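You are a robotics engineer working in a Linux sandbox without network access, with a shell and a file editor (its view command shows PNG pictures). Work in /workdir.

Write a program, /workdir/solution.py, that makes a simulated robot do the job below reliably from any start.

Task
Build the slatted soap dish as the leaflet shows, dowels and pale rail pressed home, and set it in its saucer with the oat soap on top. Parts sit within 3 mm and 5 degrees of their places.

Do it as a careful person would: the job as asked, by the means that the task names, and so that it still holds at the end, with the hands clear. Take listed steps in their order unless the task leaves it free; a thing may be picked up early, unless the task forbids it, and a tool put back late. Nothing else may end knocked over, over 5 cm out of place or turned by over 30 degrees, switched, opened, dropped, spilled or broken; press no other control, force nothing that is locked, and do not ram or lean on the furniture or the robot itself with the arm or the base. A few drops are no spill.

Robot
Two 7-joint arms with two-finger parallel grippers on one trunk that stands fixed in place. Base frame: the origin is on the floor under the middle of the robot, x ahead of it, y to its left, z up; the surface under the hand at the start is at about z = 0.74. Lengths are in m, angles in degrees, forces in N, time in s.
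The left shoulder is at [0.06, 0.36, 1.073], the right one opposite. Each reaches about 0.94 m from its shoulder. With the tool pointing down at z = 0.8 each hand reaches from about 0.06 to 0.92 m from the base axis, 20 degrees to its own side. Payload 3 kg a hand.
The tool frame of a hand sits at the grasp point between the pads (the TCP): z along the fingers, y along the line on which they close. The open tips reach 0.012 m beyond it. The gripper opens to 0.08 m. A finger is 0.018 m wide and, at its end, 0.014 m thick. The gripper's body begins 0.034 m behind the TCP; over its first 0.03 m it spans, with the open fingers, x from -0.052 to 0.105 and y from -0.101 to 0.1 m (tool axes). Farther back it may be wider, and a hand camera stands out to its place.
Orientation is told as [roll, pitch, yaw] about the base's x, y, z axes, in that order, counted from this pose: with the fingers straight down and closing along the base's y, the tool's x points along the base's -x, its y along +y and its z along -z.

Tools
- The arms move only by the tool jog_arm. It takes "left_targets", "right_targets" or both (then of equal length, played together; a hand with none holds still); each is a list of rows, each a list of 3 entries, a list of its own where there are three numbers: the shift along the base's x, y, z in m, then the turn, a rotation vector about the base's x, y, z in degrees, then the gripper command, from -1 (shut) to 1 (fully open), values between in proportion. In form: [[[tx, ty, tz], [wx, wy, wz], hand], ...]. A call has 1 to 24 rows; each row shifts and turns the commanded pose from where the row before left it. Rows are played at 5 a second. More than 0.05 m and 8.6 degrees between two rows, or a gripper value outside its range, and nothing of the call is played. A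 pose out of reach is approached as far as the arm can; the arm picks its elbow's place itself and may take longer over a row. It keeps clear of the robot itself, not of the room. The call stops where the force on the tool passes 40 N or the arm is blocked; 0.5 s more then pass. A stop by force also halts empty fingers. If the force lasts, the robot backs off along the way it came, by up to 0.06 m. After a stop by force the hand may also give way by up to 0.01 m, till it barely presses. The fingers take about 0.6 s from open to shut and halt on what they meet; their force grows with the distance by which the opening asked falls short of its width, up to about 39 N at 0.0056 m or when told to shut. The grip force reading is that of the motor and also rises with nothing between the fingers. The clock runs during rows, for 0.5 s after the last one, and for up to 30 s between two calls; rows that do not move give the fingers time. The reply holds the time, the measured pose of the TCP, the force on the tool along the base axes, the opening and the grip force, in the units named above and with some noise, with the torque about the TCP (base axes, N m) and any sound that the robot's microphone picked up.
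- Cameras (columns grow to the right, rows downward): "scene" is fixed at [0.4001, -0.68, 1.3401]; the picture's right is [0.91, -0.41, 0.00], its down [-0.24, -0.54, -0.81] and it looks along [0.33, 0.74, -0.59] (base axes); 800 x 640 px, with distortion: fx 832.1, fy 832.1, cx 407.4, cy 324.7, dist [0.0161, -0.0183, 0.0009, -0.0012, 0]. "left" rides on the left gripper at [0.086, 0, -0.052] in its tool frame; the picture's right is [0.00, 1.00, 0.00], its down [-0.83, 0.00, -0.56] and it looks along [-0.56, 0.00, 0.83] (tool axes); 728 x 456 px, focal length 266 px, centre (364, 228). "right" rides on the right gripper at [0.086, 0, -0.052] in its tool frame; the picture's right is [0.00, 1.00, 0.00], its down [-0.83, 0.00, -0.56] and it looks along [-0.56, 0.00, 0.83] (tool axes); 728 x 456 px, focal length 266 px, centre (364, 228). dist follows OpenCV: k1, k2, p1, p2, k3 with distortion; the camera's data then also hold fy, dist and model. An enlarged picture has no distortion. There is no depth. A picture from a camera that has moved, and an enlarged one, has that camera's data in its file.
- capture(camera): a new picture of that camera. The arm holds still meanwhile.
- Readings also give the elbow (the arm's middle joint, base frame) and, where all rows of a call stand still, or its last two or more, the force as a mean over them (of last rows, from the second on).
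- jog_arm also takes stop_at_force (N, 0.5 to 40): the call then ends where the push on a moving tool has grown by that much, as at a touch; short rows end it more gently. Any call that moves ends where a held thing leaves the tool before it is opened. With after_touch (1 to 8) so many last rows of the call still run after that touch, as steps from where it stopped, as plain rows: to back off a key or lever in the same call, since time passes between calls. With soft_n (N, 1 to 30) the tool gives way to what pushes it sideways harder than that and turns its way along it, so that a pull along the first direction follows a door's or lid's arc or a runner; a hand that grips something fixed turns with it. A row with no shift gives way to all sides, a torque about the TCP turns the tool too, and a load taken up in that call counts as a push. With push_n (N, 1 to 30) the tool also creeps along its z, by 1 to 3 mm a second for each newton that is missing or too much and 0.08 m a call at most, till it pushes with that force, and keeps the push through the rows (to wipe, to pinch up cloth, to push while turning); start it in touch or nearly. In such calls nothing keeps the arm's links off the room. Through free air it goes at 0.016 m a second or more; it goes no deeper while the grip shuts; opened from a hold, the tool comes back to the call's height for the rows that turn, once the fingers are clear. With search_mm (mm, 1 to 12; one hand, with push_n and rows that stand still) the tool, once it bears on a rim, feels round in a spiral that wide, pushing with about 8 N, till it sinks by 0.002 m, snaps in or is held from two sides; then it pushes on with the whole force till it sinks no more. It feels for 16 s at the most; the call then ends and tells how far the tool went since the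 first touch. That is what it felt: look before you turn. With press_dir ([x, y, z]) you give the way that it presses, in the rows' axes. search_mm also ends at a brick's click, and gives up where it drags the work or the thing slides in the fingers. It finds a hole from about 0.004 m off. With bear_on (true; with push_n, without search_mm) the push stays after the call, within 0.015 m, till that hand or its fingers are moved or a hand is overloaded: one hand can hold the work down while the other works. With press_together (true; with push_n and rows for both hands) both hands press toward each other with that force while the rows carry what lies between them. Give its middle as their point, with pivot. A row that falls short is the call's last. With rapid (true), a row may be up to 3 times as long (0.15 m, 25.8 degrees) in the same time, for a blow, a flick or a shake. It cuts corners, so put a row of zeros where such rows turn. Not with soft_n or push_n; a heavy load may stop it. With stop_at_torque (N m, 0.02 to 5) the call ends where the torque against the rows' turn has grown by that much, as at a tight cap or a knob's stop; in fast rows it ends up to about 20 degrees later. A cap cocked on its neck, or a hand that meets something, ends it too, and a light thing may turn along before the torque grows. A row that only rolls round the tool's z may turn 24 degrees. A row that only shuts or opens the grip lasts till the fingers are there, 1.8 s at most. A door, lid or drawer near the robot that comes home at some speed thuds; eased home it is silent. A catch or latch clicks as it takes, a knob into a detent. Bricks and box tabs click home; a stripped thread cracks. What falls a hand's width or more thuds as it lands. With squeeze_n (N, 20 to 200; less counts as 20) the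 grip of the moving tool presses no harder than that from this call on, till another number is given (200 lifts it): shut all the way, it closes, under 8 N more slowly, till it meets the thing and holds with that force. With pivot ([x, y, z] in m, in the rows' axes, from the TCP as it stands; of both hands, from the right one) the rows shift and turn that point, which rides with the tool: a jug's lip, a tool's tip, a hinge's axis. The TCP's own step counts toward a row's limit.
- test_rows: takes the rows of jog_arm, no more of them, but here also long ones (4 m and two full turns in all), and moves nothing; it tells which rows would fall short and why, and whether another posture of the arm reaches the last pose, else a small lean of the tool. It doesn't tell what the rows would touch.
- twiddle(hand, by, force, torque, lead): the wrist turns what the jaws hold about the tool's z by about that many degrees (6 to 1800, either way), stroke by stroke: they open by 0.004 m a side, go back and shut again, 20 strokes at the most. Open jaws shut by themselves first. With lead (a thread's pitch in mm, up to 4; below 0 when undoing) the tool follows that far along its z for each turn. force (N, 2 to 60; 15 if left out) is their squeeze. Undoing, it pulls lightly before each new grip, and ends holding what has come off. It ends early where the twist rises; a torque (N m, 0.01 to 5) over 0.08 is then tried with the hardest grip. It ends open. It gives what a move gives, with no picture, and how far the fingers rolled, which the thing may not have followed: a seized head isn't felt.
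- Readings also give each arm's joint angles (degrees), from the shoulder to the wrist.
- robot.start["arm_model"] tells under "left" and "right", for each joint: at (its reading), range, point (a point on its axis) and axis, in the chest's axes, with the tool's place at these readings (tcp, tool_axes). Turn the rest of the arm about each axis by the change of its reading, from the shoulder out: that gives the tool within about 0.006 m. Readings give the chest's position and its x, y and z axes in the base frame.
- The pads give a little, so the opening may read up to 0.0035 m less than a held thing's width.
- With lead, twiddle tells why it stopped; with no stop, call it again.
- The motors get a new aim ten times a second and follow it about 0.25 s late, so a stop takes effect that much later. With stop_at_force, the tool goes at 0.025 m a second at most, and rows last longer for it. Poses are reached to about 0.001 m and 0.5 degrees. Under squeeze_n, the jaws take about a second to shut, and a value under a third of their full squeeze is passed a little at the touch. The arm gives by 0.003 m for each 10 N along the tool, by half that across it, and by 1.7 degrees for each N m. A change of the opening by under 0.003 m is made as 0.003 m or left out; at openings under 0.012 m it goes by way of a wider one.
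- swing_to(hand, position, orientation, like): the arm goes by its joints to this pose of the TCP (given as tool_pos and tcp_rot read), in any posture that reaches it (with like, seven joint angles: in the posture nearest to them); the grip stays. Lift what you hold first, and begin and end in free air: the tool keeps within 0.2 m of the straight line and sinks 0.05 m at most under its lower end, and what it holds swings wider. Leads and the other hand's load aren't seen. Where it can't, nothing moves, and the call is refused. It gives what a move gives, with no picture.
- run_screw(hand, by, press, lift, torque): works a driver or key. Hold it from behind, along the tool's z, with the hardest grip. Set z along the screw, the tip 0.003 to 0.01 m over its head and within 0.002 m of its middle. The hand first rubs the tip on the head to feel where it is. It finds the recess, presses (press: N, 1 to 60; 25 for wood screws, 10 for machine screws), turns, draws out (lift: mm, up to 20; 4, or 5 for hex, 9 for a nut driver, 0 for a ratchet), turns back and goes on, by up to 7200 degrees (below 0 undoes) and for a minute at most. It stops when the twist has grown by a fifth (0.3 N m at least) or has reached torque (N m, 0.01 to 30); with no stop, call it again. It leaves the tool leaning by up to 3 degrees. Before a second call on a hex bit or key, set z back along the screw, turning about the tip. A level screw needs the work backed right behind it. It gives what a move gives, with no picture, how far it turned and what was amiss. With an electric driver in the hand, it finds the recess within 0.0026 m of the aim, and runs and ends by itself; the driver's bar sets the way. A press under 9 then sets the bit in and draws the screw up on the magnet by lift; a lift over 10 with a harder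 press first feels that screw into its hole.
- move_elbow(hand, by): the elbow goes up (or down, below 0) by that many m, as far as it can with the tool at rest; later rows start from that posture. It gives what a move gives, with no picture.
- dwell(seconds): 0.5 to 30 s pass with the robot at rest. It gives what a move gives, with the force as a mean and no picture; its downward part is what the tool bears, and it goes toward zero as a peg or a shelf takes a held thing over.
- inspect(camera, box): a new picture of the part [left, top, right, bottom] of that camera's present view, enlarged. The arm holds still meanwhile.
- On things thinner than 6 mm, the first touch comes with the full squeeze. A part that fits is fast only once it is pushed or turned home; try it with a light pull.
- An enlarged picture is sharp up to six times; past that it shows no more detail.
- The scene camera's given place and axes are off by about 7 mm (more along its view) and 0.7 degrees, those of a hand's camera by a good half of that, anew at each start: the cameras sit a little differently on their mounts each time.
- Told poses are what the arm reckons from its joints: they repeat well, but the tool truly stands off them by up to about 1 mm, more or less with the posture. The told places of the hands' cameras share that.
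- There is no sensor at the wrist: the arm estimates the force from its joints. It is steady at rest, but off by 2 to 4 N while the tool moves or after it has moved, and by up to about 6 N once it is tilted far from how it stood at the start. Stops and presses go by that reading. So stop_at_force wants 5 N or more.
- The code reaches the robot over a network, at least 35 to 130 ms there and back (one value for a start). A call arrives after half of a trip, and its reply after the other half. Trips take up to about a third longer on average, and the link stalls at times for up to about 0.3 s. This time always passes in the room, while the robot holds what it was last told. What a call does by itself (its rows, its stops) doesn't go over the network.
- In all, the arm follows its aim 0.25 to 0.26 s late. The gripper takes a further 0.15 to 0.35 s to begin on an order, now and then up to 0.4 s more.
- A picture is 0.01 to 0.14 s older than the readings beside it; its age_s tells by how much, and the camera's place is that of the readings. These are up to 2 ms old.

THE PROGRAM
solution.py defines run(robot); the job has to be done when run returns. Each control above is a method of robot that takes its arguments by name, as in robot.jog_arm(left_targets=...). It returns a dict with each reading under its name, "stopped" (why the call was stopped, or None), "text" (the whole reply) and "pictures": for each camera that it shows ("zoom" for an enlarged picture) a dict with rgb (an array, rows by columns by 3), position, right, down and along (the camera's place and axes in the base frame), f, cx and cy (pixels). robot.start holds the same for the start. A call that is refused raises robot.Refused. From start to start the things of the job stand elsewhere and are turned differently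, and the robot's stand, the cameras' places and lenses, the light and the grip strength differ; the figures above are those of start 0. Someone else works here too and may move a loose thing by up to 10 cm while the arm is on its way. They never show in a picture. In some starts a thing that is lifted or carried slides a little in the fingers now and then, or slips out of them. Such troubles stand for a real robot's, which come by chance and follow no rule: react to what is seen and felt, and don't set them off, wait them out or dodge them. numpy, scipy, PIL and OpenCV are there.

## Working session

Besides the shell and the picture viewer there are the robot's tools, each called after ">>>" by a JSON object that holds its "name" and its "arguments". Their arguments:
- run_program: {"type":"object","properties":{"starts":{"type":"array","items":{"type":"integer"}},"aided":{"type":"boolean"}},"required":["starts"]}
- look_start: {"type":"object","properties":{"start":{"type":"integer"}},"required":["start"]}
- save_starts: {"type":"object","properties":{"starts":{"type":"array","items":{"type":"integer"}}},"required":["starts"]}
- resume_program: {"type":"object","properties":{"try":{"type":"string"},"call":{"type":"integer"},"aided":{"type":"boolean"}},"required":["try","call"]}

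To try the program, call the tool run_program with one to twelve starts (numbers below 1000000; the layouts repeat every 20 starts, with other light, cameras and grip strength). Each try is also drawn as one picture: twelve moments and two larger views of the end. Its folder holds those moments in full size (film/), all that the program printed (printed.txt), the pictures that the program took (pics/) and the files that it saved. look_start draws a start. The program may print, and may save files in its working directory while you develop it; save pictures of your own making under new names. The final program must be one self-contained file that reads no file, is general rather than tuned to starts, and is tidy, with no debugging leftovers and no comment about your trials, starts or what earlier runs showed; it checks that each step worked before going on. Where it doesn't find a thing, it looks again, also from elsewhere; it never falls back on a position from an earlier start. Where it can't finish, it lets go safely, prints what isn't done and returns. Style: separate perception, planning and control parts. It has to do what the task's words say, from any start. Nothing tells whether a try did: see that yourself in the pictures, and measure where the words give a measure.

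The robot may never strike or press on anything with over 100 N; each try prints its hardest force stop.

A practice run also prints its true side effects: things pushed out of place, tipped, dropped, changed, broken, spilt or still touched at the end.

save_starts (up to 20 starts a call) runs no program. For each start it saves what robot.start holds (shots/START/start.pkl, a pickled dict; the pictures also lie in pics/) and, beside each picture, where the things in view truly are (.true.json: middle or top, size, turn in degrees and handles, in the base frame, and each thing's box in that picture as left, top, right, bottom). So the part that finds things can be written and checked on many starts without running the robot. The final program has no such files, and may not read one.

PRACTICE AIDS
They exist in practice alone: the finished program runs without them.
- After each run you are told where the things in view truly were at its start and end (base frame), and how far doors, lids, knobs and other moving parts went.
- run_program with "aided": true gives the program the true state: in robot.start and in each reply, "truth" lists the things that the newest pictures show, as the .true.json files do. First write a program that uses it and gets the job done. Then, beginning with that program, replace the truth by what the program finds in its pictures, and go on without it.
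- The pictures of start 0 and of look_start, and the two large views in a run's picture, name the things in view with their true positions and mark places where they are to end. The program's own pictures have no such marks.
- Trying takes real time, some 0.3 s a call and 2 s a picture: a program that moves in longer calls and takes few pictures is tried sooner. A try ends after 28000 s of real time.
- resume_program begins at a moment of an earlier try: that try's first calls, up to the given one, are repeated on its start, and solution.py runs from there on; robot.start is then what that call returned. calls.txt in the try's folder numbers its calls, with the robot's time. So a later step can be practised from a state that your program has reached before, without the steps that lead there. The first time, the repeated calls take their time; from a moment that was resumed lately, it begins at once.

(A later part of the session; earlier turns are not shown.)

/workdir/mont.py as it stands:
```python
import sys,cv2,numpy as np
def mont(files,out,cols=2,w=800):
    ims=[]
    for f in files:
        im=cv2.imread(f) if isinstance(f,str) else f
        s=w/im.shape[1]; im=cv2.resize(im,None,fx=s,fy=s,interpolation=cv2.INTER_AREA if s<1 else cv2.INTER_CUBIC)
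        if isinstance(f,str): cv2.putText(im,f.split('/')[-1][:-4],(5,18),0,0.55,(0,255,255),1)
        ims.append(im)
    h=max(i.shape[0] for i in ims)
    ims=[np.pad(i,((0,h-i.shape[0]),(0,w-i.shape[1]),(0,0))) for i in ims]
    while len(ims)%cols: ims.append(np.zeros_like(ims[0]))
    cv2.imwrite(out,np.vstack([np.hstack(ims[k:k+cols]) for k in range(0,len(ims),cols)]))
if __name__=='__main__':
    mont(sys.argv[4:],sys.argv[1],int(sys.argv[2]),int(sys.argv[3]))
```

View /workdir/v/a.png

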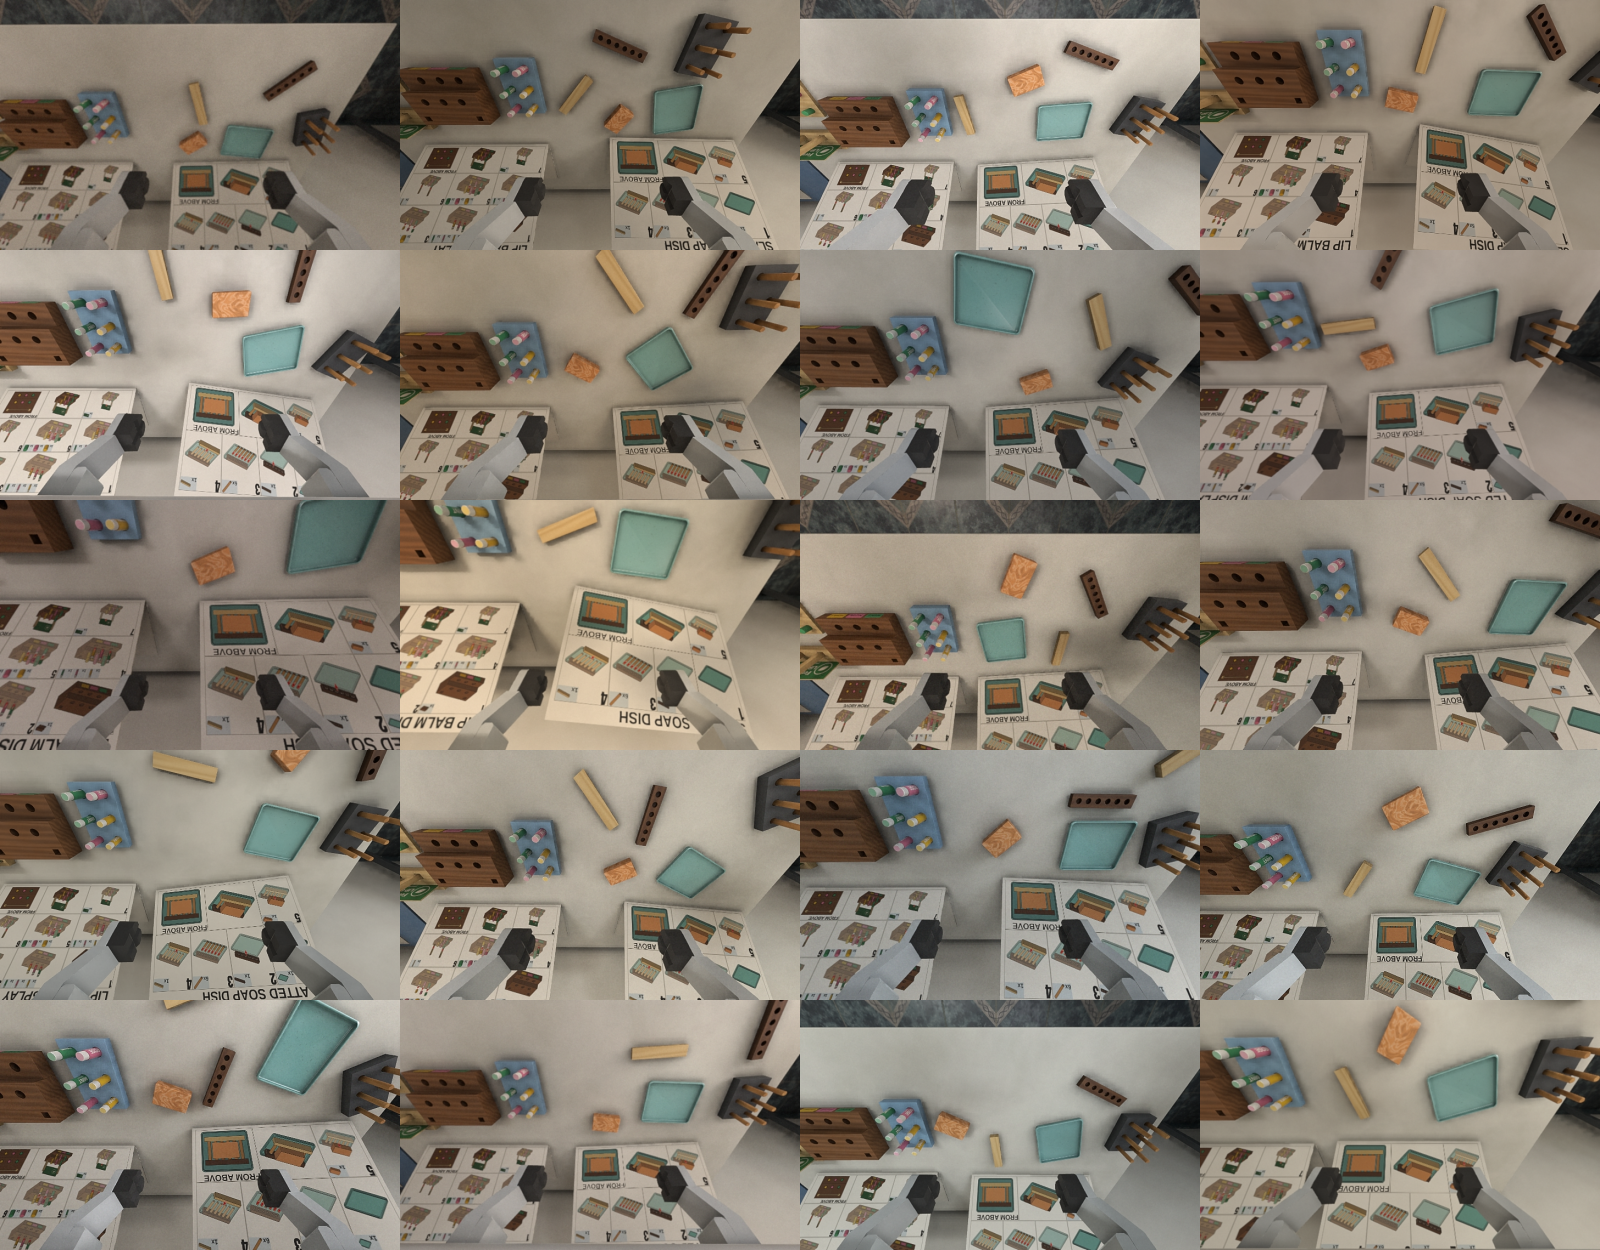

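```bash
cd /workdir; mkdir -p src; cat > src/a_geometry.py <<'E'
"""Build the slatted soap dish, set it in its saucer and lay the soap on top.

The dish is built upright on the table: six dowels go into the dark rail and the pale rail is
pressed on. One hand lifts it, the other takes it over, lays it flat in the saucer, and the soap
follows. The file has five parts: geometry, perception, planning, control and the job itself.
Lengths are in metres, angles in degrees, forces in newtons; a pose is a 4 x 4 matrix.
"""
import itertools
import re
from dataclasses import dataclass, field

import cv2
import numpy as np
from scipy import ndimage
from scipy.optimize import least_squares
from scipy.spatial import ConvexHull, cKDTree
from scipy.spatial.transform import Rotation

# ======================================================================================
# Geometry: poses, the kit and the hand
# ======================================================================================

TABLE = 0.74
RAIL = np.array([0.127, 0.025, 0.015])      # x along the row of holes, z along the holes
SOAP = np.array([0.080, 0.050, 0.026])
SAUCER = np.array([0.148, 0.126, 0.013])
BLOCK = np.array([0.116, 0.076, 0.024])
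DOWEL_RADIUS, DOWEL_LENGTH = 0.005, 0.076
HOLES = (np.arange(6) - 2.5) * 0.0195       # along a rail, from its middle
HOLE_DEPTH = 0.009
RAIL_SPACING = DOWEL_LENGTH - 2 * HOLE_DEPTH + RAIL[2]    # middle to middle, pressed home
BLOCK_SLOTS = [(x, y) for x in (-0.04, 0.0, 0.04) for y in (-0.02, 0.02)]
SLOT_FLOOR = 0.005
SAUCER_FLOOR = 0.004
FINGERTIP = 0.012                           # how far the tips reach beyond the TCP
FINGERS_DOWN = np.diag([-1.0, 1.0, -1.0, 1.0])


def shift(x=0.0, y=0.0, z=0.0):
    pose = np.eye(4)
    pose[:3, 3] = x, y, z
    return pose


def turn(x=0.0, y=0.0, z=0.0):
    """The pose turned by this rotation vector."""
    pose = np.eye(4)
    pose[:3, :3] = Rotation.from_rotvec([x, y, z], degrees=True).as_matrix()
    return pose


def inverse(pose):
    result = np.eye(4)
    result[:3, :3] = pose[:3, :3].T
    result[:3, 3] = -pose[:3, :3].T @ pose[:3, 3]
    return result


def apply(pose, points):
    return np.asarray(points) @ pose[:3, :3].T + pose[:3, 3]


def place(pose):
    return pose[:3, 3].copy()


def heading(vector):
    return np.degrees(np.arctan2(vector[1], vector[0]))


def wrap(angle, period=360.0):
    return (angle + period / 2) % period - period / 2


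def rotation_between(first, second):
    """Rotation vector, in base axes, that takes the first pose's axes to the second's."""
    return Rotation.from_matrix(second[:3, :3] @ first[:3, :3].T).as_rotvec(degrees=True)


def distance(first, second):
    return float(np.linalg.norm(place(first) - place(second)))


def nudged(pose, step):
    """The pose shifted by step[:3] and turned about its origin by step[3:], in base axes."""
    return shift(*(place(pose) + step[:3])) @ turn(*step[3:]) @ shift(*-place(pose)) @ pose


class Solid:
    """A convex piece of a thing, with the name of its colour."""

    def __init__(self, corners, colour=None):
        self.corners = np.asarray(corners, float)
        self.colour = colour
        self.planes = np.unique(ConvexHull(self.corners).equations.round(7), axis=0)

    def gap(self, points):
        """Roughly how far each point, given in the solid's frame, lies outside it."""
        return (points @ self.planes[:, :3].T + self.planes[:, 3]).max(axis=1)

    def hides(self, eye, points, margin=0.0):
        """Which of the points the solid, grown by the margin, hides from the eye."""
        start = self.planes[:, :3] @ eye + self.planes[:, 3] - margin
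        slope = (points - eye) @ self.planes[:, :3].T
        slope[np.abs(slope) < 1e-12] = 1e-12
        crossing = -start / slope
        enter = np.where(slope < 0, crossing, 0.0).max(axis=1)
        leave = np.where(slope > 0, crossing, 1.0).min(axis=1)
        return np.maximum(enter, 0.0) < np.minimum(leave, 1.0)


def box_corners(xs, ys, zs):
    return np.array(list(itertools.product(xs, ys, zs)), float)


def bevelled_box(size, bevel, colour):
    signs = box_corners((-1, 1), (-1, 1), (-1, 1))
    return Solid(np.vstack([signs * (size / 2 - bevel * (1 - axis)) for axis in np.eye(3)]), colour)


def rounded_prism(half_x, half_y, profile, colour, steps=7):
    """Rings of (corner radius, height) about the corners of a rectangle."""
    corners = []
    for quarter, (sx, sy) in enumerate(((1, 1), (-1, 1), (-1, -1), (1, -1))):
        for angle in np.radians(90 * quarter + np.linspace(0, 90, steps)):
            corners += [(sx * half_x + r * np.cos(angle), sy * half_y + r * np.sin(angle), z)
                        for r, z in profile]
    return Solid(np.unique(np.round(corners, 7), axis=0), colour)


SOLIDS = {
    "dark rail": bevelled_box(RAIL, 0.0004, "dark"),
    "pale rail": bevelled_box(RAIL, 0.0004, "pale"),
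    "soap": bevelled_box(SOAP, 0.001, "soap"),
    "block": bevelled_box(BLOCK, 0.0004, "grey"),
    "dowel": rounded_prism(0, 0, [(0.004, -0.038), (0.005, -0.037), (0.005, 0.037), (0.004, 0.038)],
                           "dowel"),
    "saucer": rounded_prism(0.065, 0.054, [(0.008, -0.0055), (0.009, -0.004), (0.009, 0.0045),
                                           (0.0075, 0.0065)], "teal"),
}

FINGER = [
    Solid(box_corners((-0.009, 0.009), (0.0, 0.014), (-0.008, FINGERTIP))),
    Solid(np.vstack([box_corners((-0.010, 0.010), (0.007, 0.016), (-0.006,)),
                     box_corners((-0.011, 0.011), (0.013, 0.028), (-0.036,))])),
]
E
cat > src/b_view.py <<'E'


# ======================================================================================
# Perception: pictures, outline fits and the calibration of the hand cameras
# ======================================================================================

# Colour as log ratios to the table's colour: red/green, blue/green and brightness; then spreads.
COLOURS = {
    "dark": ((0.30, -0.21, -1.15), (0.11, 0.11, 0.45)),
    "pale": ((0.14, -0.31, -0.20), (0.05, 0.09, 0.35)),
    "soap": ((0.32, -0.35, -0.25), (0.09, 0.11, 0.30)),
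    "dowel": ((0.30, -0.47, -0.65), (0.08, 0.13, 0.40)),
    "teal": ((-0.31, 0.02, -0.20), (0.12, 0.07, 0.35)),
    "grey": ((-0.02, 0.04, -1.15), (0.07, 0.08, 0.30)),
    "table": ((0.00, 0.00, -0.05), (0.05, 0.06, 0.25)),
}


def finger_pieces(tool, opening):
    """Both fingers as (solid, pose) pairs."""
    return [(solid, tool @ turn(z=side) @ shift(y=opening / 2)) for side in (0, 180) for solid in FINGER]


class View:
    """A picture, the pose of its camera and the fingers that stand in front of it."""

    def __init__(self, picture, tool, opening, mount, white=None):
        axes = np.column_stack([picture[key] for key in ("right", "down", "along")])
        self.told = shift(*picture["position"])
        self.told[:3, :3] = Rotation.from_matrix(axes).as_matrix()
        self.focal = float(picture["f"])
        self.centre = np.array([picture["cx"], picture["cy"]]) - 0.5
        self.rgb = cv2.GaussianBlur(np.asarray(picture["rgb"], np.float32), (0, 0), 0.7) + 2.0
        self.tool, self.opening, self.mount = tool, opening, mount
        self.fingers = finger_pieces(tool, opening)
        self.white = self._table_colour(white)
        self._likeness = {}

    def camera(self, mount=None):
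        mount = self.mount if mount is None else mount
        return self.told @ shift(*mount[:3]) @ turn(*mount[3:])

    def project(self, points, mount=None):
        local = apply(inverse(self.camera(mount)), points)
        return local[..., :2] / np.maximum(local[..., 2:], 1e-3) * self.focal + self.centre

    def rays(self, pixels):
        flat = (np.asarray(pixels, float) - self.centre) / self.focal
        rays = np.column_stack([flat, np.ones(len(flat))]) @ self.camera()[:3, :3].T
        return rays / np.linalg.norm(rays, axis=1, keepdims=True)

    def inside(self, pixels, border=1.0):
        """Which pixels lie in the picture and above the gripper's body at its lower edge."""
        rows, columns = self.rgb.shape[:2]
        lowest = min(rows - 1, self.centre[1] + 0.77 * self.focal)
        u, v = pixels[..., 0], pixels[..., 1]
        return (u >= border) & (u <= columns - 1 - border) & (v >= border) & (v <= lowest - border)

    def silhouette(self, pieces):
        mask = np.zeros(self.rgb.shape[:2], np.uint8)
        for solid, pose in pieces:
            corners = apply(pose, solid.corners)
            if apply(inverse(self.camera()), corners)[:, 2].min() > 0.005:
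                hull = cv2.convexHull(np.clip(self.project(corners), -2e4, 2e4).astype(np.float32))
                cv2.fillConvexPoly(mask, np.round(hull).astype(np.int32), 1)
        return mask

    def _table_colour(self, known):
        """The colour of the bare table, taken from the bright and nearly grey pixels."""
        pixels = self.rgb[::4, ::4][self.silhouette(self.fingers)[::4, ::4] == 0]
        tint = np.log(pixels[:, [0, 2]] / pixels[:, [1]])
        middle, reach = (np.array([0.03, -0.07]), 0.2) if known is None else (
            np.log(known[[0, 2]] / known[1]), 0.08)
        plain = (np.linalg.norm(tint - middle, axis=1) < reach) & (
            pixels[:, 1] > 0.55 * np.percentile(pixels[:, 1], 95))
        if plain.mean() < 0.1 and known is not None:
            return known
        return np.median(pixels[plain] if plain.any() else pixels, axis=0)

    def tones(self, rgb):
        logs = np.log(rgb / self.white)
        return np.stack([logs[..., 0] - logs[..., 1], logs[..., 2] - logs[..., 1], logs[..., 1]], axis=-1)

    def likeness(self, colour):
        """For each pixel, from 0 to 1, how well it matches that colour."""
        if colour not in self._likeness:
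            mean, spread = COLOURS[colour]
            misfit = (((self.tones(self.rgb) - mean) / spread) ** 2).sum(axis=-1)
            self._likeness[colour] = np.clip((14.0 - misfit) / 8.0, 0, 1).astype(np.float32)
        return self._likeness[colour]


def sample(image, pixels):
    """The image's values at a two-dimensional array of (column, row) places."""
    pixels = np.clip(pixels, -10, 1e4).astype(np.float32)
    return cv2.remap(image, pixels[..., 0], pixels[..., 1], cv2.INTER_LINEAR, borderMode=cv2.BORDER_REPLICATE)


def outline(view, solid, pose, count=140):
    """Points on a solid's outline as seen in the view (own frame), with their outward normals."""
    corners = apply(pose, solid.corners)
    if apply(inverse(view.camera()), corners)[:, 2].min() < 0.01:
        return np.zeros((0, 3)), np.zeros((0, 2))
    pixels = view.project(corners)
    ring = ConvexHull(pixels).vertices
    following = np.roll(ring, -1)
    sides = pixels[following] - pixels[ring]
    lengths = np.linalg.norm(sides, axis=1)
    shares = np.sqrt(lengths) * np.minimum(1.0, lengths / 2.0)
    ends = np.cumsum(shares)
    marks = (np.arange(count) + 0.5) / count * ends[-1]
    side = np.searchsorted(ends, marks)
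    along = (0.1 + 0.8 * (1 - (ends[side] - marks) / shares[side]))[:, None]
    points = solid.corners[ring[side]] * (1 - along) + solid.corners[following[side]] * along
    return points, np.column_stack([sides[side, 1], -sides[side, 0]]) / lengths[side, None]


def in_sight(view, points, colour, others):
    """Which outline points are neither hidden nor seen against something of the same colour."""
    eye = place(view.camera())
    free = view.inside(view.project(points), 3.0)
    for solid, pose in view.fingers + others:
        back = inverse(pose)
        own_eye, own_points = apply(back, eye), apply(back, points)
        if solid.colour == colour:
            own_points = own_eye + 3 * (own_points - own_eye)
        if solid.colour is None or solid.colour == colour:
            free &= ~solid.hides(own_eye, own_points, 0.0012)
        else:
            free &= ~solid.hides(own_eye, own_points + 0.03 * (own_eye - own_points), 0.0006)
    return free


def find_edges(view, pixels, normals, reach, colour):
    """Offsets along the normals at which the colour ends, and which of them are clear edges."""
    steps = np.arange(-np.ceil(reach) - 4, np.ceil(reach) + 4.1, 0.5)
    grid = pixels[:, None] + steps[None, :, None] * normals[:, None]
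    tangents = np.column_stack([-normals[:, 1], normals[:, 0]])[:, None]
    profile = np.mean([sample(view.rgb, grid + k * tangents) for k in (-1.2, 0.0, 1.2)], axis=0)
    mean, spread = COLOURS[colour]
    misfit = np.sqrt((((view.tones(profile) - mean) / (np.array(spread) * (1, 1, 1.5))) ** 2).sum(axis=-1))
    belongs = np.clip((4.5 - misfit) / 3.0, 0, 1)
    change = np.linalg.norm(ndimage.gaussian_filter1d(profile, 1.0, axis=1, order=1), axis=-1)
    change /= profile.mean(axis=(1, 2))[:, None]
    ending = np.roll(belongs, 5, axis=1) - np.roll(belongs, -5, axis=1)
    peak = (change >= np.roll(change, 1, axis=1)) & (change >= np.roll(change, -1, axis=1))
    score = np.clip(ending, 0, None) * np.sqrt(change) * peak * (np.abs(steps) <= reach)
    best = (score * (1 - 0.4 * np.abs(steps) / reach)).argmax(axis=1).clip(1, len(steps) - 2)
    rows = np.arange(len(pixels))
    before, at, after = (change[rows, best + k] for k in (-1, 0, 1))
    offsets = steps[best] + 0.25 * (before - after) / np.minimum(before - 2 * at + after, -1e-9)
    clear = (score[rows, best] > 0) & (ending[rows, best] > 0.25) & (at > 0.008)
    return offsets, clear & view.inside(pixels + offsets[:, None] * normals, 2.0)


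@dataclass
class Fit:
    """Fitted values, their spreads, and for each piece the share of its outline that was confirmed."""
    values: np.ndarray
    spreads: np.ndarray
    support: np.ndarray
    seen: np.ndarray

    @property
    def quality(self):
        return float((self.support * self.seen).sum() / max(self.seen.sum(), 1e-9))


def fit_outlines(views, model, prior, reaches, others=lambda view: [], mount=lambda values: None):
    """Find the values for which model(values, view), a list of (solid, pose), matches the views.

    The values start at zero and are held there by the prior, a spread for each. Edges are sought
    within each of the reaches in turn. With mount, the camera's seat is taken from the values too.
    """
    prior = np.asarray(prior, float)
    values, spreads = np.zeros(len(prior)), prior

    def gather(reach):
        terms = []
        for view in views:
            if mount(values) is not None:
                view.mount = mount(values)
            pieces, around = model(values, view), others(view)
            for index, (solid, pose) in enumerate(pieces):
                points, normals = outline(view, solid, pose)
                if len(points):
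                    rest = pieces[:index] + pieces[index + 1:] + around
                    free = in_sight(view, apply(pose, points), solid.colour, rest)
                    points, normals = points[free], normals[free]
                if len(points):
                    world = apply(pose, points)
                    size = apply(inverse(view.camera()), world)[:, 2].mean() / view.focal
                    pixels = view.project(world)
                    offsets, clear = find_edges(view, pixels, normals, max(reach / size, 2.0), solid.colour)
                    targets = pixels + offsets[:, None] * normals
                    noise = np.hypot(0.25, 0.00008 / size)
                    terms.append((view, index, points[clear], normals[clear], targets[clear], noise, len(points)))
        return terms

    def misses(guess, terms):
        poses = {id(view): model(guess, view) for view in views}
        return [((view.project(apply(poses[id(view)][index][1], points), mount(guess)) - targets)
                 * normals).sum(axis=1) / noise for view, index, points, normals, targets, noise, _ in terms]

    terms = []
    for reach in reaches:
        terms = gather(reach)
        if not terms:
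            break
        width = max(1.5, reach / 0.0006)

        def residuals(scaled):
            errors = np.concatenate(misses(scaled * prior, terms))
            robust = np.sign(errors) * width * np.sqrt(np.log1p((errors / width) ** 2))
            return np.concatenate([robust / 3.0, scaled])

        solution = least_squares(residuals, values / prior, x_scale="jac", max_nfev=12)
        values = solution.x * prior
        spreads = np.sqrt(np.diag(np.linalg.inv(solution.jac.T @ solution.jac))) * prior
    good, seen = np.zeros((2, len(model(values, views[0]))))
    for term, errors in zip(terms, misses(values, terms)):
        good[term[1]] += np.count_nonzero(np.abs(errors) < 3.0)
        seen[term[1]] += term[6]
    return Fit(values, spreads, good / np.maximum(seen, 1), seen / 140)
E
cat > dev.py <<'E'
import glob,pickle,numpy as np,cv2,os
_ns={}
def load(*names):
    src=''.join(open(f).read() for f in sorted(glob.glob('/workdir/src/*.py')) if not names or os.path.basename(f)[0] in names)
    import types,sys
    m=types.ModuleType('sol'); sys.modules['sol']=m
    open('/tmp/sol_dev.py','w').write(src)
    exec(compile(src,'/tmp/sol_dev.py','exec'),m.__dict__)
    return m
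def tool_of(S,st,h):
    T=S.shift(*st[h+'_tool_pos']); T[:3,:3]=S.Rotation.from_euler('xyz',st[h+'_tcp_rot'],degrees=True).as_matrix(); return T@S.FINGERS_DOWN
def draw(S,view,pieces,k=2,crop=True,others=[],reach=3):
    im=cv2.resize(np.clip(view.rgb*150/view.white,0,255).astype(np.uint8)[:,:,::-1],None,fx=k,fy=k,interpolation=cv2.INTER_CUBIC)
    allp=[]
    for i,(s,p) in enumerate(pieces):
        pts,n=S.outline(view,s,p)
        if not len(pts): continue
        W=S.apply(p,pts); px=view.project(W); allp.append(px)
        if s.colour is None:
            for q in px: cv2.circle(im,tuple(int(v) for v in (q+.5)*k),1,(255,0,255),-1)
            continue
        free=S.in_sight(view,W,s.colour,pieces[:i]+pieces[i+1:]+others)
        off,clear=S.find_edges(view,px,n,reach,s.colour)
        for q,f,o,c,nn in zip(px,free,off,clear,n):
            if not f: continue
            cv2.circle(im,tuple(int(v) for v in (q+.5)*k),1,(0,255,0) if c else (0,0,255),-1)
            if c and abs(o)>0.8: cv2.circle(im,tuple(int(v) for v in (q+o*nn+.5)*k),1,(255,255,0),-1)
    if crop and allp:
        a=np.vstack(allp); l,t=np.maximum((a.min(0)-15)*k,0).astype(int); r,b=((a.max(0)+15)*k).astype(int); im=im[t:b,l:r]
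    return im
np.set_printoptions(precision=4,suppress=True,linewidth=160)
E
cat > t1.py <<'E'
from dev import *; import time
from mont import mont
S=load(); globals().update(S.__dict__)
L=pickle.load(open(glob.glob('runs/004*/log.pkl')[0],'rb'))
V=[View(p,tool_of(S,p['state'],'left'),p['state']['left_opening'],np.zeros(6)) for p in L if p['cam']=='left']
cal=V[2:6]
g={'dark rail':(0.507,-0.008,.7475,131),'pale rail':(0.571,-.235,.7475,12),'saucer':(.709,-.082,.7465,-97),'soap':(.706,-.255,.753,127),'block':(.648,.102,.752,13)}
P={k:shift(*v[:3])@turn(z=v[3]) for k,v in g.items()}
for names in (['dark rail'],['dark rail','pale rail','saucer']):
  for v in V: v.mount=np.zeros(6)
  t=time.time()
  model=lambda x,view:[(SOLIDS[n],nudged(P[n],[x[6+3*i],x[7+3*i],0,0,0,x[8+3*i]])) for i,n in enumerate(names)]
  f=fit_outlines(cal,model,[.004]*3+[.4]*3+[.005,.005,3]*len(names),(0.008,0.004,0.002,0.001,0.001),mount=lambda x:x[:6])
  print(f,time.time()-t)
for v in V: v.mount=f.values[:6]
for n in g:
  for v in V[:6]+V[8:9]:
    f=fit_outlines([v],lambda x,view:[(SOLIDS[n],nudged(P[n],[x[0],x[1],0,0,0,x[2]]))],[.005,.005,3],(0.004,0.002,0.001))
    print(n,f.values*[1000,1000,1],f.spreads*[1000,1000,1],f.support,f.seen)
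mont([draw(S,v,[(SOLIDS[n],P[n]) for n in g]+v.fingers,2,False) for v in (V[3],V[-1])],'v/a.png',1,1456)
E
python3 t1.py
```

```text
Fit(values=array([-0.0023,  0.0022, -0.0023,  0.1978, -0.0647, -0.0384,  0.0001,  0.0014,  0.3768]), spreads=array([0.0008, 0.0007, 0.0001, 0.1901, 0.2635, 0.3404, 0.    , 0.    , 0.3985]), support=array([0.9964]), seen=array([4.])) 0.16178202629089355
Fit(values=array([-0.0028,  0.0022, -0.0022,  0.1817,  0.0599, -0.0114,  0.0001,  0.0014,  0.3898,  0.    ,  0.0012,  0.0925,  0.0018, -0.0001, -0.6862]), spreads=array([0.0005, 0.0001, 0.0001, 0.0271, 0.1971, 0.2914, 0.    , 0.    , 0.3568, 0.0014, 0.0004, 0.385 , 0.0005, 0.0013, 0.3687]), support=array([0.9946, 0.9644, 0.6102]), seen=array([4.    , 2.6071, 2.2357])) 0.7220480442047119
dark rail [0.1286 1.097  0.4158] [0.1862 0.1845 0.207 ] [0.9929] [1.]
dark rail [0.571  1.3213 0.4003] [0.1699 0.1689 0.3023] [0.9929] [1.]
dark rail [0.2053 1.4272 0.3779] [0.0761 0.0765 0.1174] [1.] [1.]
dark rail [-0.024   1.3717  0.3496] [0.0751 0.0805 0.116 ] [1.] [1.]
dark rail [0.2642 1.4437 0.4066] [0.0787 0.081  0.1254] [1.] [1.]
dark rail [0.0346 1.5101 0.3814] [0.0786 0.0813 0.1242] [1.] [1.]
dark rail [0.0525 1.5468 0.3361] [0.0531 0.0593 0.0839] [1.] [0.8357]
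pale rail [-0.5475  1.0063 -0.131 ] [0.2077 0.1673 0.3219] [0.9786] [1.]
pale rail [0.1165 1.1888 0.1414] [0.2251 0.1648 0.2842] [0.95] [1.]
pale rail [-0.0431  1.2587  0.013 ] [0.1079 0.1232 0.2325] [0.9286] [1.]
pale rail [-0.0119  1.3475 -0.0004] [0.1606 0.209  0.3941] [1.] [0.9]
pale rail [0.4844 1.2927 0.1064] [0.1662 0.1244 0.2343] [0.99] [0.7143]
pale rail [0. 0. 0.] [5. 5. 3.] [0.] [0.]
pale rail [0. 0. 0.] [5. 5. 3.] [0.] [0.]
saucer [ 1.5    -0.2249 -0.4862] [0.5191 0.4049 0.6409] [0.6761] [0.5071]
saucer [ 1.3714  0.7632 -1.015 ] [0.2718 0.3196 0.3821] [0.65] [1.]
saucer [ 2.5486  0.7823 -0.0586] [0.2595 0.2402 0.3244] [0.8966] [0.6214]
saucer [ 2.5191 -0.1112 -0.2113] [0.1642 0.1207 0.1678] [0.7358] [0.7571]
saucer [ 1.448  -0.3849 -0.4568] [0.2599 0.3823 0.4086] [0.9474] [0.1357]
saucer [ 0.6396  0.6909 -0.1647] [0.1333 0.1685 0.1742] [0.6471] [0.7286]
saucer [ 1.1632  1.149  -0.7725] [2.7741 1.7289 2.2376] [0.7059] [0.1214]
soap [-1.0027  0.7869 -0.4068] [0.2932 0.3192 0.5106] [0.8723] [0.6714]
soap [ 0.3936 -0.6081 -0.0989] [0.3376 0.3267 0.7342] [0.9022] [0.6571]
soap [-0.1255  0.8344 -0.2676] [0.2487 0.2792 0.364 ] [0.9239] [0.6571]
soap [0. 0. 0.] [5. 5. 3.] [0.] [0.]
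soap [0. 0. 0.] [5. 5. 3.] [0.] [0.]
soap [0. 0. 0.] [5. 5. 3.] [0.] [0.]
soap [0. 0. 0.] [5. 5. 3.] [0.] [0.]
block [ 0.7645 -0.5234 -0.2472] [0.6528 1.609  1.6719] [0.15] [1.]
block [ 0.5084  0.0915 -0.0519] [1.7108 2.7815 2.542 ] [0.0449] [0.6357]
block [1.146  0.1405 0.1381] [1.0678 2.6986 2.4949] [0.12] [0.7143]
block [0. 0. 0.] [5. 5. 3.] [0.] [0.35]
block [0. 0. 0.] [5. 5. 3.] [0.] [0.]
block [ 0.7541  0.6715 -0.3311] [0.4827 0.4751 0.9902] [0.2375] [0.5714]
block [ 0.7904  0.8614 -0.3198] [0.1915 0.2582 0.4887] [0.3662] [0.5071]
```

View /workdir/v/a.png

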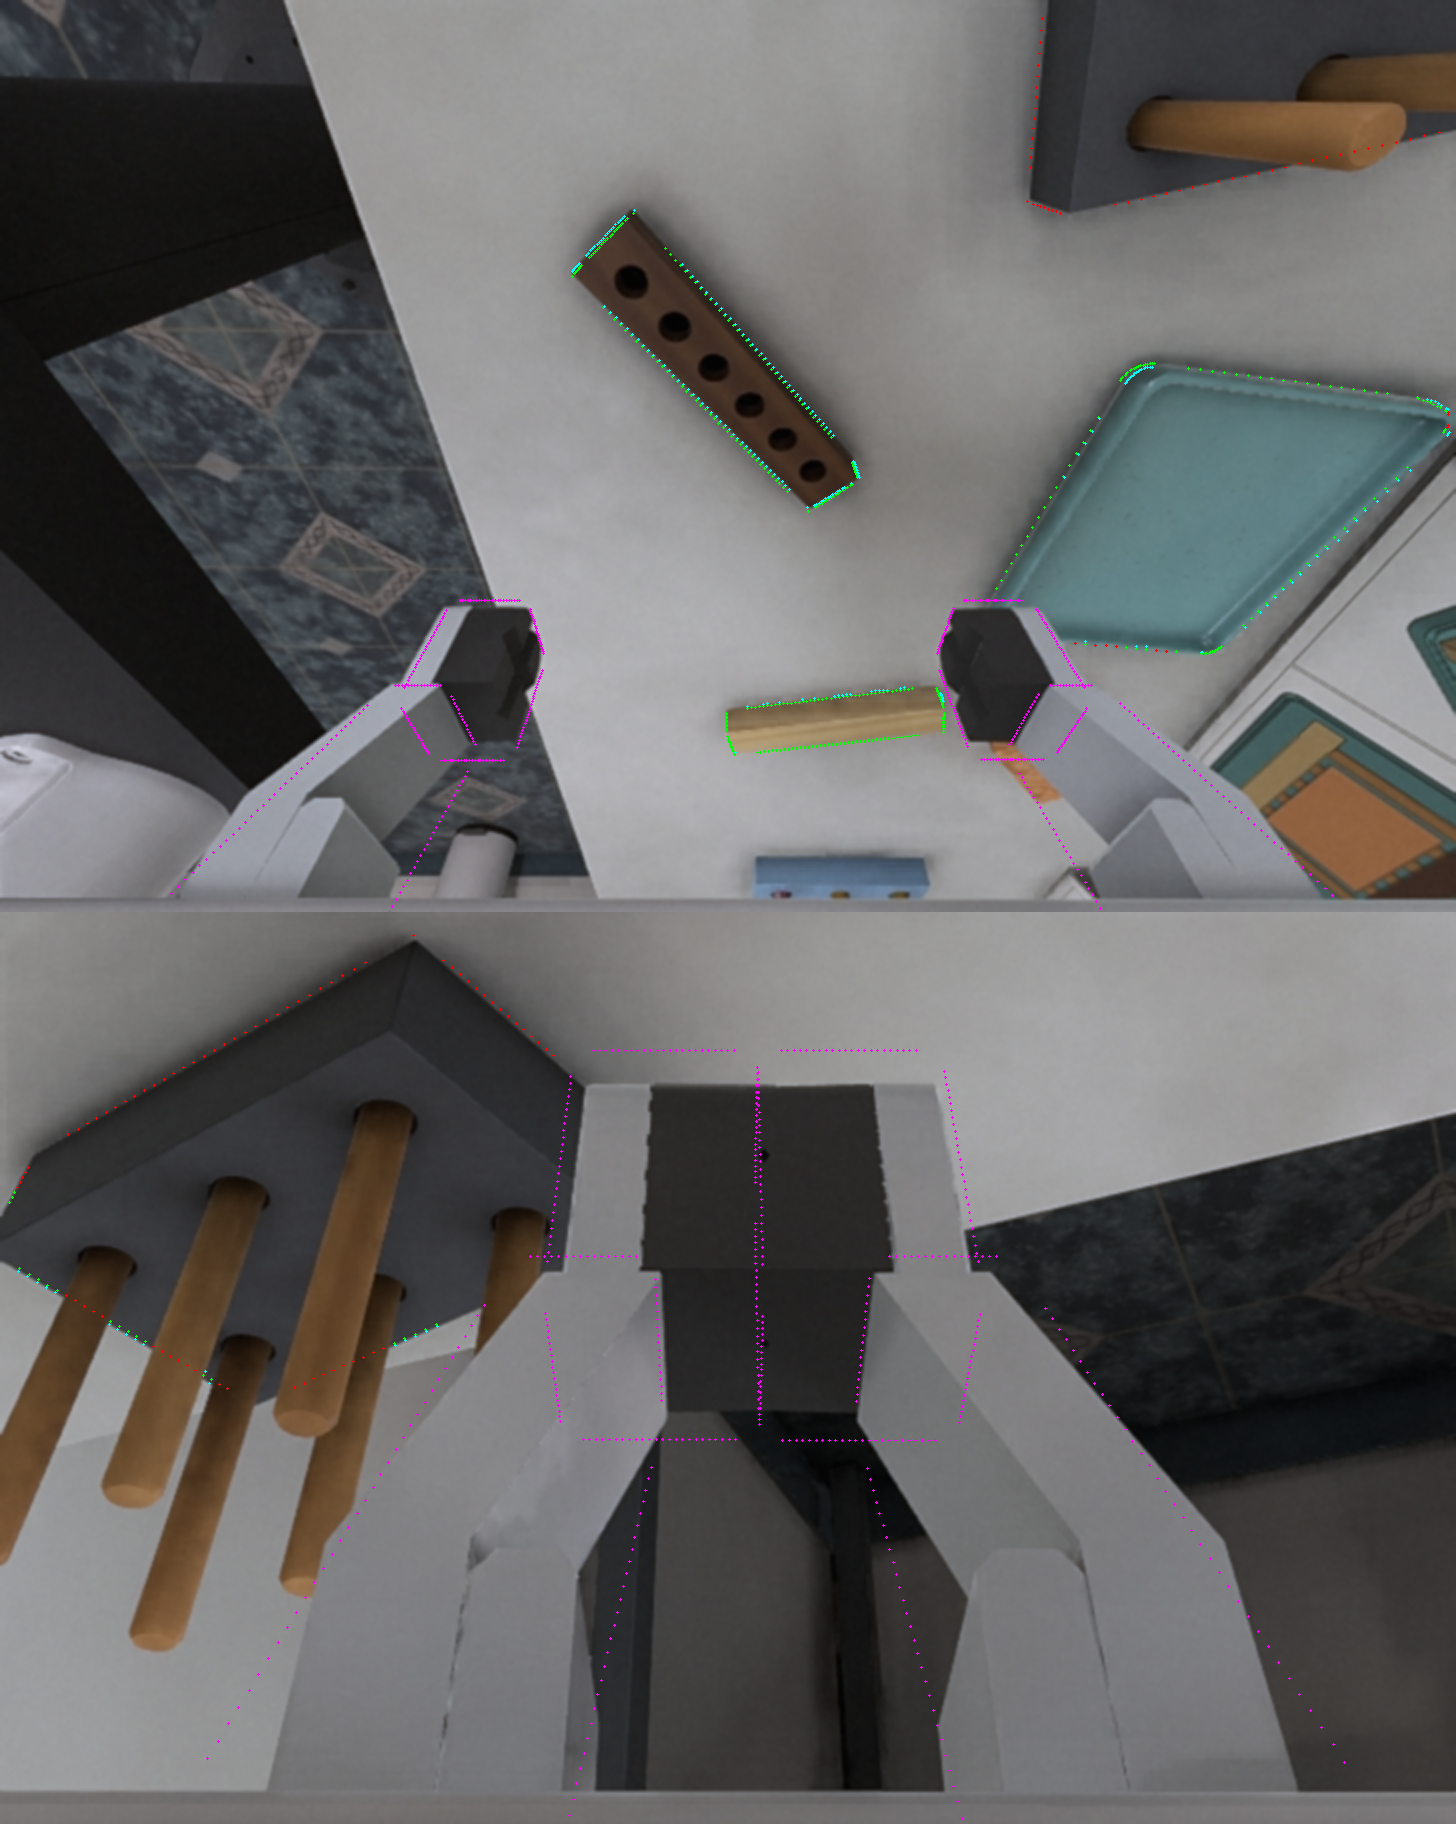

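```bash
cd /workdir; python3 - <<'E'
s=open('src/b_view.py').read()
a=s.index("    misfit = np.sqrt((((view.tones(profile)"); b=s.index("    best = (score")
s=s[:a]+'''    misfit = np.linalg.norm((view.tones(profile) - mean) / spread, axis=-1)
    within, beyond = np.roll(misfit, 5, axis=1), np.roll(misfit, -5, axis=1)
    ending = np.clip((5.0 - within) / 2.5, 0, 1) * np.clip((beyond - within) / 2.5, 0, 1)
    change = np.linalg.norm(ndimage.gaussian_filter1d(profile, 1.0, axis=1, order=1), axis=-1)
    change /= profile.mean(axis=(1, 2))[:, None]
    peak = (change >= np.roll(change, 1, axis=1)) & (change >= np.roll(change, -1, axis=1))
    score = ending * np.sqrt(change) * peak * (np.abs(steps) <= reach)
'''+s[b:]
s=s.replace("(ending[rows, best] > 0.25)","(ending[rows, best] > 0.2)")
open('src/b_view.py','w').write(s)
E
python3 t1.py | grep -E "Fit|block|saucer"
cat > src/e_control.py <<'E'


# ======================================================================================
# Control: the two hands
# ======================================================================================

class Trouble(Exception):
    """A step did not work out; the job looks again and decides how to go on."""


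class Hand:
    """One arm with its gripper and camera. It keeps track of the pose last commanded."""

    def __init__(self, robot, side):
        self.robot, self.side = robot, side
        self.sign = 1 if side == "left" else -1
        self.reading = robot.start
        self.aim = self.pose
        self.grip = 2 * self.opening / 0.08 - 1
        self.mount = np.zeros(6)
        self.white = None

    @property
    def pose(self):
        pose = shift(*self.reading[self.side + "_tool_pos"])
        pose[:3, :3] = Rotation.from_euler("xyz", self.reading[self.side + "_tcp_rot"], degrees=True).as_matrix()
        return pose @ FINGERS_DOWN

    @property
    def opening(self):
        return min(0.08, float(self.reading[self.side + "_opening"]))

    @property
    def force(self):
        return np.array(self.reading[self.side + "_ft_force"], float)

    def play(self, rows, **options):
        self.reading = self.robot.jog_arm(**{self.side + "_targets": rows}, **options)
        return self.reading

    def still(self, count):
        return [[[0.0, 0.0, 0.0], [0.0, 0.0, 0.0], self.grip]] * count

    def rows(self, waypoints, speed):
        """Rows from the commanded pose through the waypoints, easing in and out."""
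        legs = [(place(b) - place(a), rotation_between(a, b)) for a, b in zip([self.aim] + waypoints, waypoints)]
        rows = []
        for index, (step, swing) in enumerate(legs):
            need = max(np.linalg.norm(step) / (speed / 5), np.linalg.norm(swing) / min(8.0, 60 * speed))
            shares = [0.5] * (index == 0) + [0.5] * (index == len(legs) - 1)
            shares[index == 0:index == 0] = [1.0] * max(1 - len(shares), int(np.ceil(need - sum(shares))))
            rows += [[(step * s / sum(shares)).tolist(), (swing * s / sum(shares)).tolist(), self.grip]
                     for s in shares]
        return rows

    def move(self, *waypoints, speed=0.2, settle=1, **options):
        rows = self.rows(list(waypoints), speed) + self.still(settle)
        for first in range(0, len(rows), 24):
            reply = self.play(rows[first:first + 24], **options)
            if reply["stopped"] or "out of reach" in reply["text"]:
                self.rest()
                return False
        self.aim = waypoints[-1]
        return True

    def rest(self):
        self.play(self.still(2))
        self.aim = self.pose

    def set_opening(self, opening, **options):
        self.grip = float(np.clip(2 * opening / 0.08 - 1, -1, 1))
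        self.play(self.still(1), **options)

    def look(self, box=None):
        if box is None:
            picture = self.robot.capture(camera=self.side)["pictures"][self.side]
        else:
            picture = self.robot.inspect(camera=self.side, box=box)["pictures"]["zoom"]
        view = View(picture, self.pose, self.opening, self.mount, self.white)
        if self.white is None:
            self.white = view.white
        return view
E
cat > exp/dbg.py <<'E'

import pickle
np.set_printoptions(precision=4,suppress=True,linewidth=160)
LOG=[]
def down(x,y,z,yaw,tilt=0,roll=0): return shift(x,y,z)@turn(z=yaw)@turn(y=tilt)@turn(x=roll)@FINGERS_DOWN
def show(h,tag=''):
    L=h.reading; s=h.side
    extra=[l for l in L['text'].split('\n') if not l.startswith(('left_','right_','chest','time',"left joints","right joints"))]
    print(tag,'t',L['time'],s[0],L[s+'_tool_pos'],L[s+'_tcp_rot'],'F',L[s+'_ft_force'],'op',L[s+'_opening'],L[s+'_grip_force'],L['stopped'] or '',extra or '')
def tr(h,name): return [(t['centre'],t['yaw'],t['tilt']) for t in h.reading.get('truth',[]) if t['name']==name]
E
cat > exp/e2.py <<'E'
def run(robot):
    L,R=Hand(robot,'left'),Hand(robot,'right')
    L.mount=np.array([-0.0028,0.0022,-0.0022,0.1817,0.0599,-0.0114])
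    R.move(down(0.38,-0.45,1.08,0))
    L.move(down(0.47,-0.10,0.90,0)); L.set_opening(0)
    L.move(down(0.47,-0.10,0.765,0)); show(L,'above')
    L.move(down(0.47,-0.10,0.742,0),speed=0.01,settle=0,stop_at_force=5); show(L,'touch')
    L.move(down(0.47,-0.10,0.90,0)); L.set_opening(0.03)
    rail=shift(0.507,-0.0066,0.7475)@turn(z=131.4)
    yaw=-48.6
    D=[(0.613,0.073),(0.605,0.112),(0.652,0.082),(0.644,0.121),(0.692,0.091),(0.683,0.13)]
    dow=[(SOLIDS['dowel'],shift(x,y,0.783)) for x,y in D]
    placed=[]
    for k in range(6):
        x,y=D[k]
        L.move(down(x,y,0.90,yaw),down(x,y,0.85,yaw),settle=2)
        v=L.look()
        f=fit_outlines([v],lambda p,view:[(SOLIDS['dowel'],nudged(dow[k][1],[p[0],p[1],0,p[2],p[3],0]))],[.003,.003,.3,.3],(.004,.002,.001),others=lambda view:dow[k+1:]+[(SOLIDS['block'],shift(.648,.102,.752)@turn(z=13))])
        print('dowel',k,f)
        x+=f.values[0];y+=f.values[1]
        L.move(down(x,y,0.84,yaw),down(x,y,0.815,yaw),speed=0.08)
        L.set_opening(0); show(L,'grip')
        held=inverse(L.pose)@shift(x,y,0.783)
        L.move(down(x,y,0.85,yaw),speed=0.06,settle=0); 
        h=apply(rail,[HOLES[k],0,0.0075])
        L.move(down(x,y,0.91,yaw),down(h[0],h[1],0.91,yaw),down(h[0],h[1],0.755+0.070+0.006,yaw),settle=2)
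        v=L.look([214,80,514,380])
        T=L.pose
        model=lambda p,view:[(SOLIDS['dowel'],T@nudged(held,[p[0],p[1],p[2],p[3],p[4],0])),(SOLIDS['dark rail'],nudged(rail,[p[5],p[6],0,0,0,p[7]]))]
        f=fit_outlines([v],model,[.002,.0005,.002,.3,1,.003,.003,2],(.003,.0015,.0007),others=lambda view:placed)
        print('held',f)
        (_,dw),(_,rail)=model(f.values,v)
        h=apply(rail,[HOLES[k],0,0.0075]); tip=apply(T@nudged(held,np.r_[f.values[:5],0])@inverse(held)@inverse(T),[0,0,0]); tip=apply(dw,[0,0,-0.038])
        err=h-tip; print('err',err*1000)
        a=shift(err[0],err[1],0)@L.aim
        L.move(a,shift(z=err[2]+0.002)@a,speed=0.02); show(L,'at 2mm')
        if k<2:
            for i in range(22):
                ok=L.move(shift(z=-0.001)@L.aim,speed=0.01,settle=2); show(L,f'step{i}')
                if not ok or L.force[2]>30: break
        else:
            L.play(L.still(12),push_n=30 if k>3 else 20); show(L,'push'); L.aim=L.pose
        L.look([214,80,514,380])
        L.set_opening(0.03); show(L,'open')
        L.rest()
        L.move(shift(z=0.04)@L.aim,speed=0.08,settle=2)
        placed.append((SOLIDS['dowel'],shift(h[0],h[1],0.746+0.038)))
        v=L.look(); print(tr(L,'slat dowel')[:0])
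    L.move(down(0.47,-0.02,0.88,40),settle=2); L.look(); robot.inspect(camera='scene',box=[140,320,320,464])
E
cat src/*.py exp/dbg.py exp/e2.py > solution.py
```

```text
Fit(values=array([-0.0023,  0.0022, -0.0023,  0.1983, -0.0646, -0.0384,  0.0001,  0.0014,  0.3766]), spreads=array([0.0008, 0.0007, 0.0001, 0.1901, 0.2635, 0.3404, 0.    , 0.    , 0.3985]), support=array([0.9964]), seen=array([4.])) 0.15624761581420898
Fit(values=array([-0.0028,  0.0022, -0.0023,  0.1727,  0.0528, -0.0004,  0.0001,  0.0014,  0.3742,  0.    ,  0.0011,  0.1057,  0.0022, -0.0001, -0.4791]), spreads=array([0.0005, 0.0001, 0.0001, 0.0269, 0.197 , 0.2912, 0.    , 0.    , 0.3567, 0.0014, 0.0004, 0.3852, 0.0005, 0.0013, 0.3684]), support=array([0.9964, 0.9671, 0.655 ]), seen=array([4.    , 2.6071, 2.2357])) 0.8915359973907471
saucer [-0.213  -1.7352 -2.2851] [0.4471 0.3849 0.5202] [0.7] [0.5]
saucer [ 0.9689 -0.6232 -1.2944] [0.3172 0.3185 0.3803] [0.6929] [1.]
saucer [2.712  0.6623 0.0169] [0.2652 0.2428 0.3247] [0.908] [0.6214]
saucer [ 2.5242 -0.2046 -0.326 ] [0.1656 0.1277 0.1804] [0.6887] [0.7571]
saucer [ 1.4118 -0.4997 -0.3262] [0.2554 0.3951 0.403 ] [0.7895] [0.1357]
saucer [ 2.0459 -0.0032 -0.3867] [0.1317 0.1591 0.1834] [0.604] [0.7214]
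saucer [ 1.0231  0.3645 -0.4307] [2.7628 1.7466 2.2349] [0.7647] [0.1214]
block [ 1.0327 -0.342  -0.6348] [0.2547 0.1966 0.2753] [0.7429] [1.]
block [ 1.4314  0.2153 -0.2335] [0.2668 0.2142 0.2982] [0.9886] [0.6286]
block [ 1.3034  0.6472 -0.4592] [0.1721 0.1429 0.1663] [0.7921] [0.7214]
block [ 0.9941  0.1833 -0.5259] [0.1309 0.125  0.2165] [0.7959] [0.35]
block [0. 0. 0.] [5. 5. 3.] [0.] [0.]
block [ 0.8537  0.7257 -0.4462] [0.174  0.3184 0.6451] [0.625] [0.5714]
block [ 0.8286  0.805  -0.5582] [0.1358 0.3681 0.5858] [0.4722] [0.5143]
```

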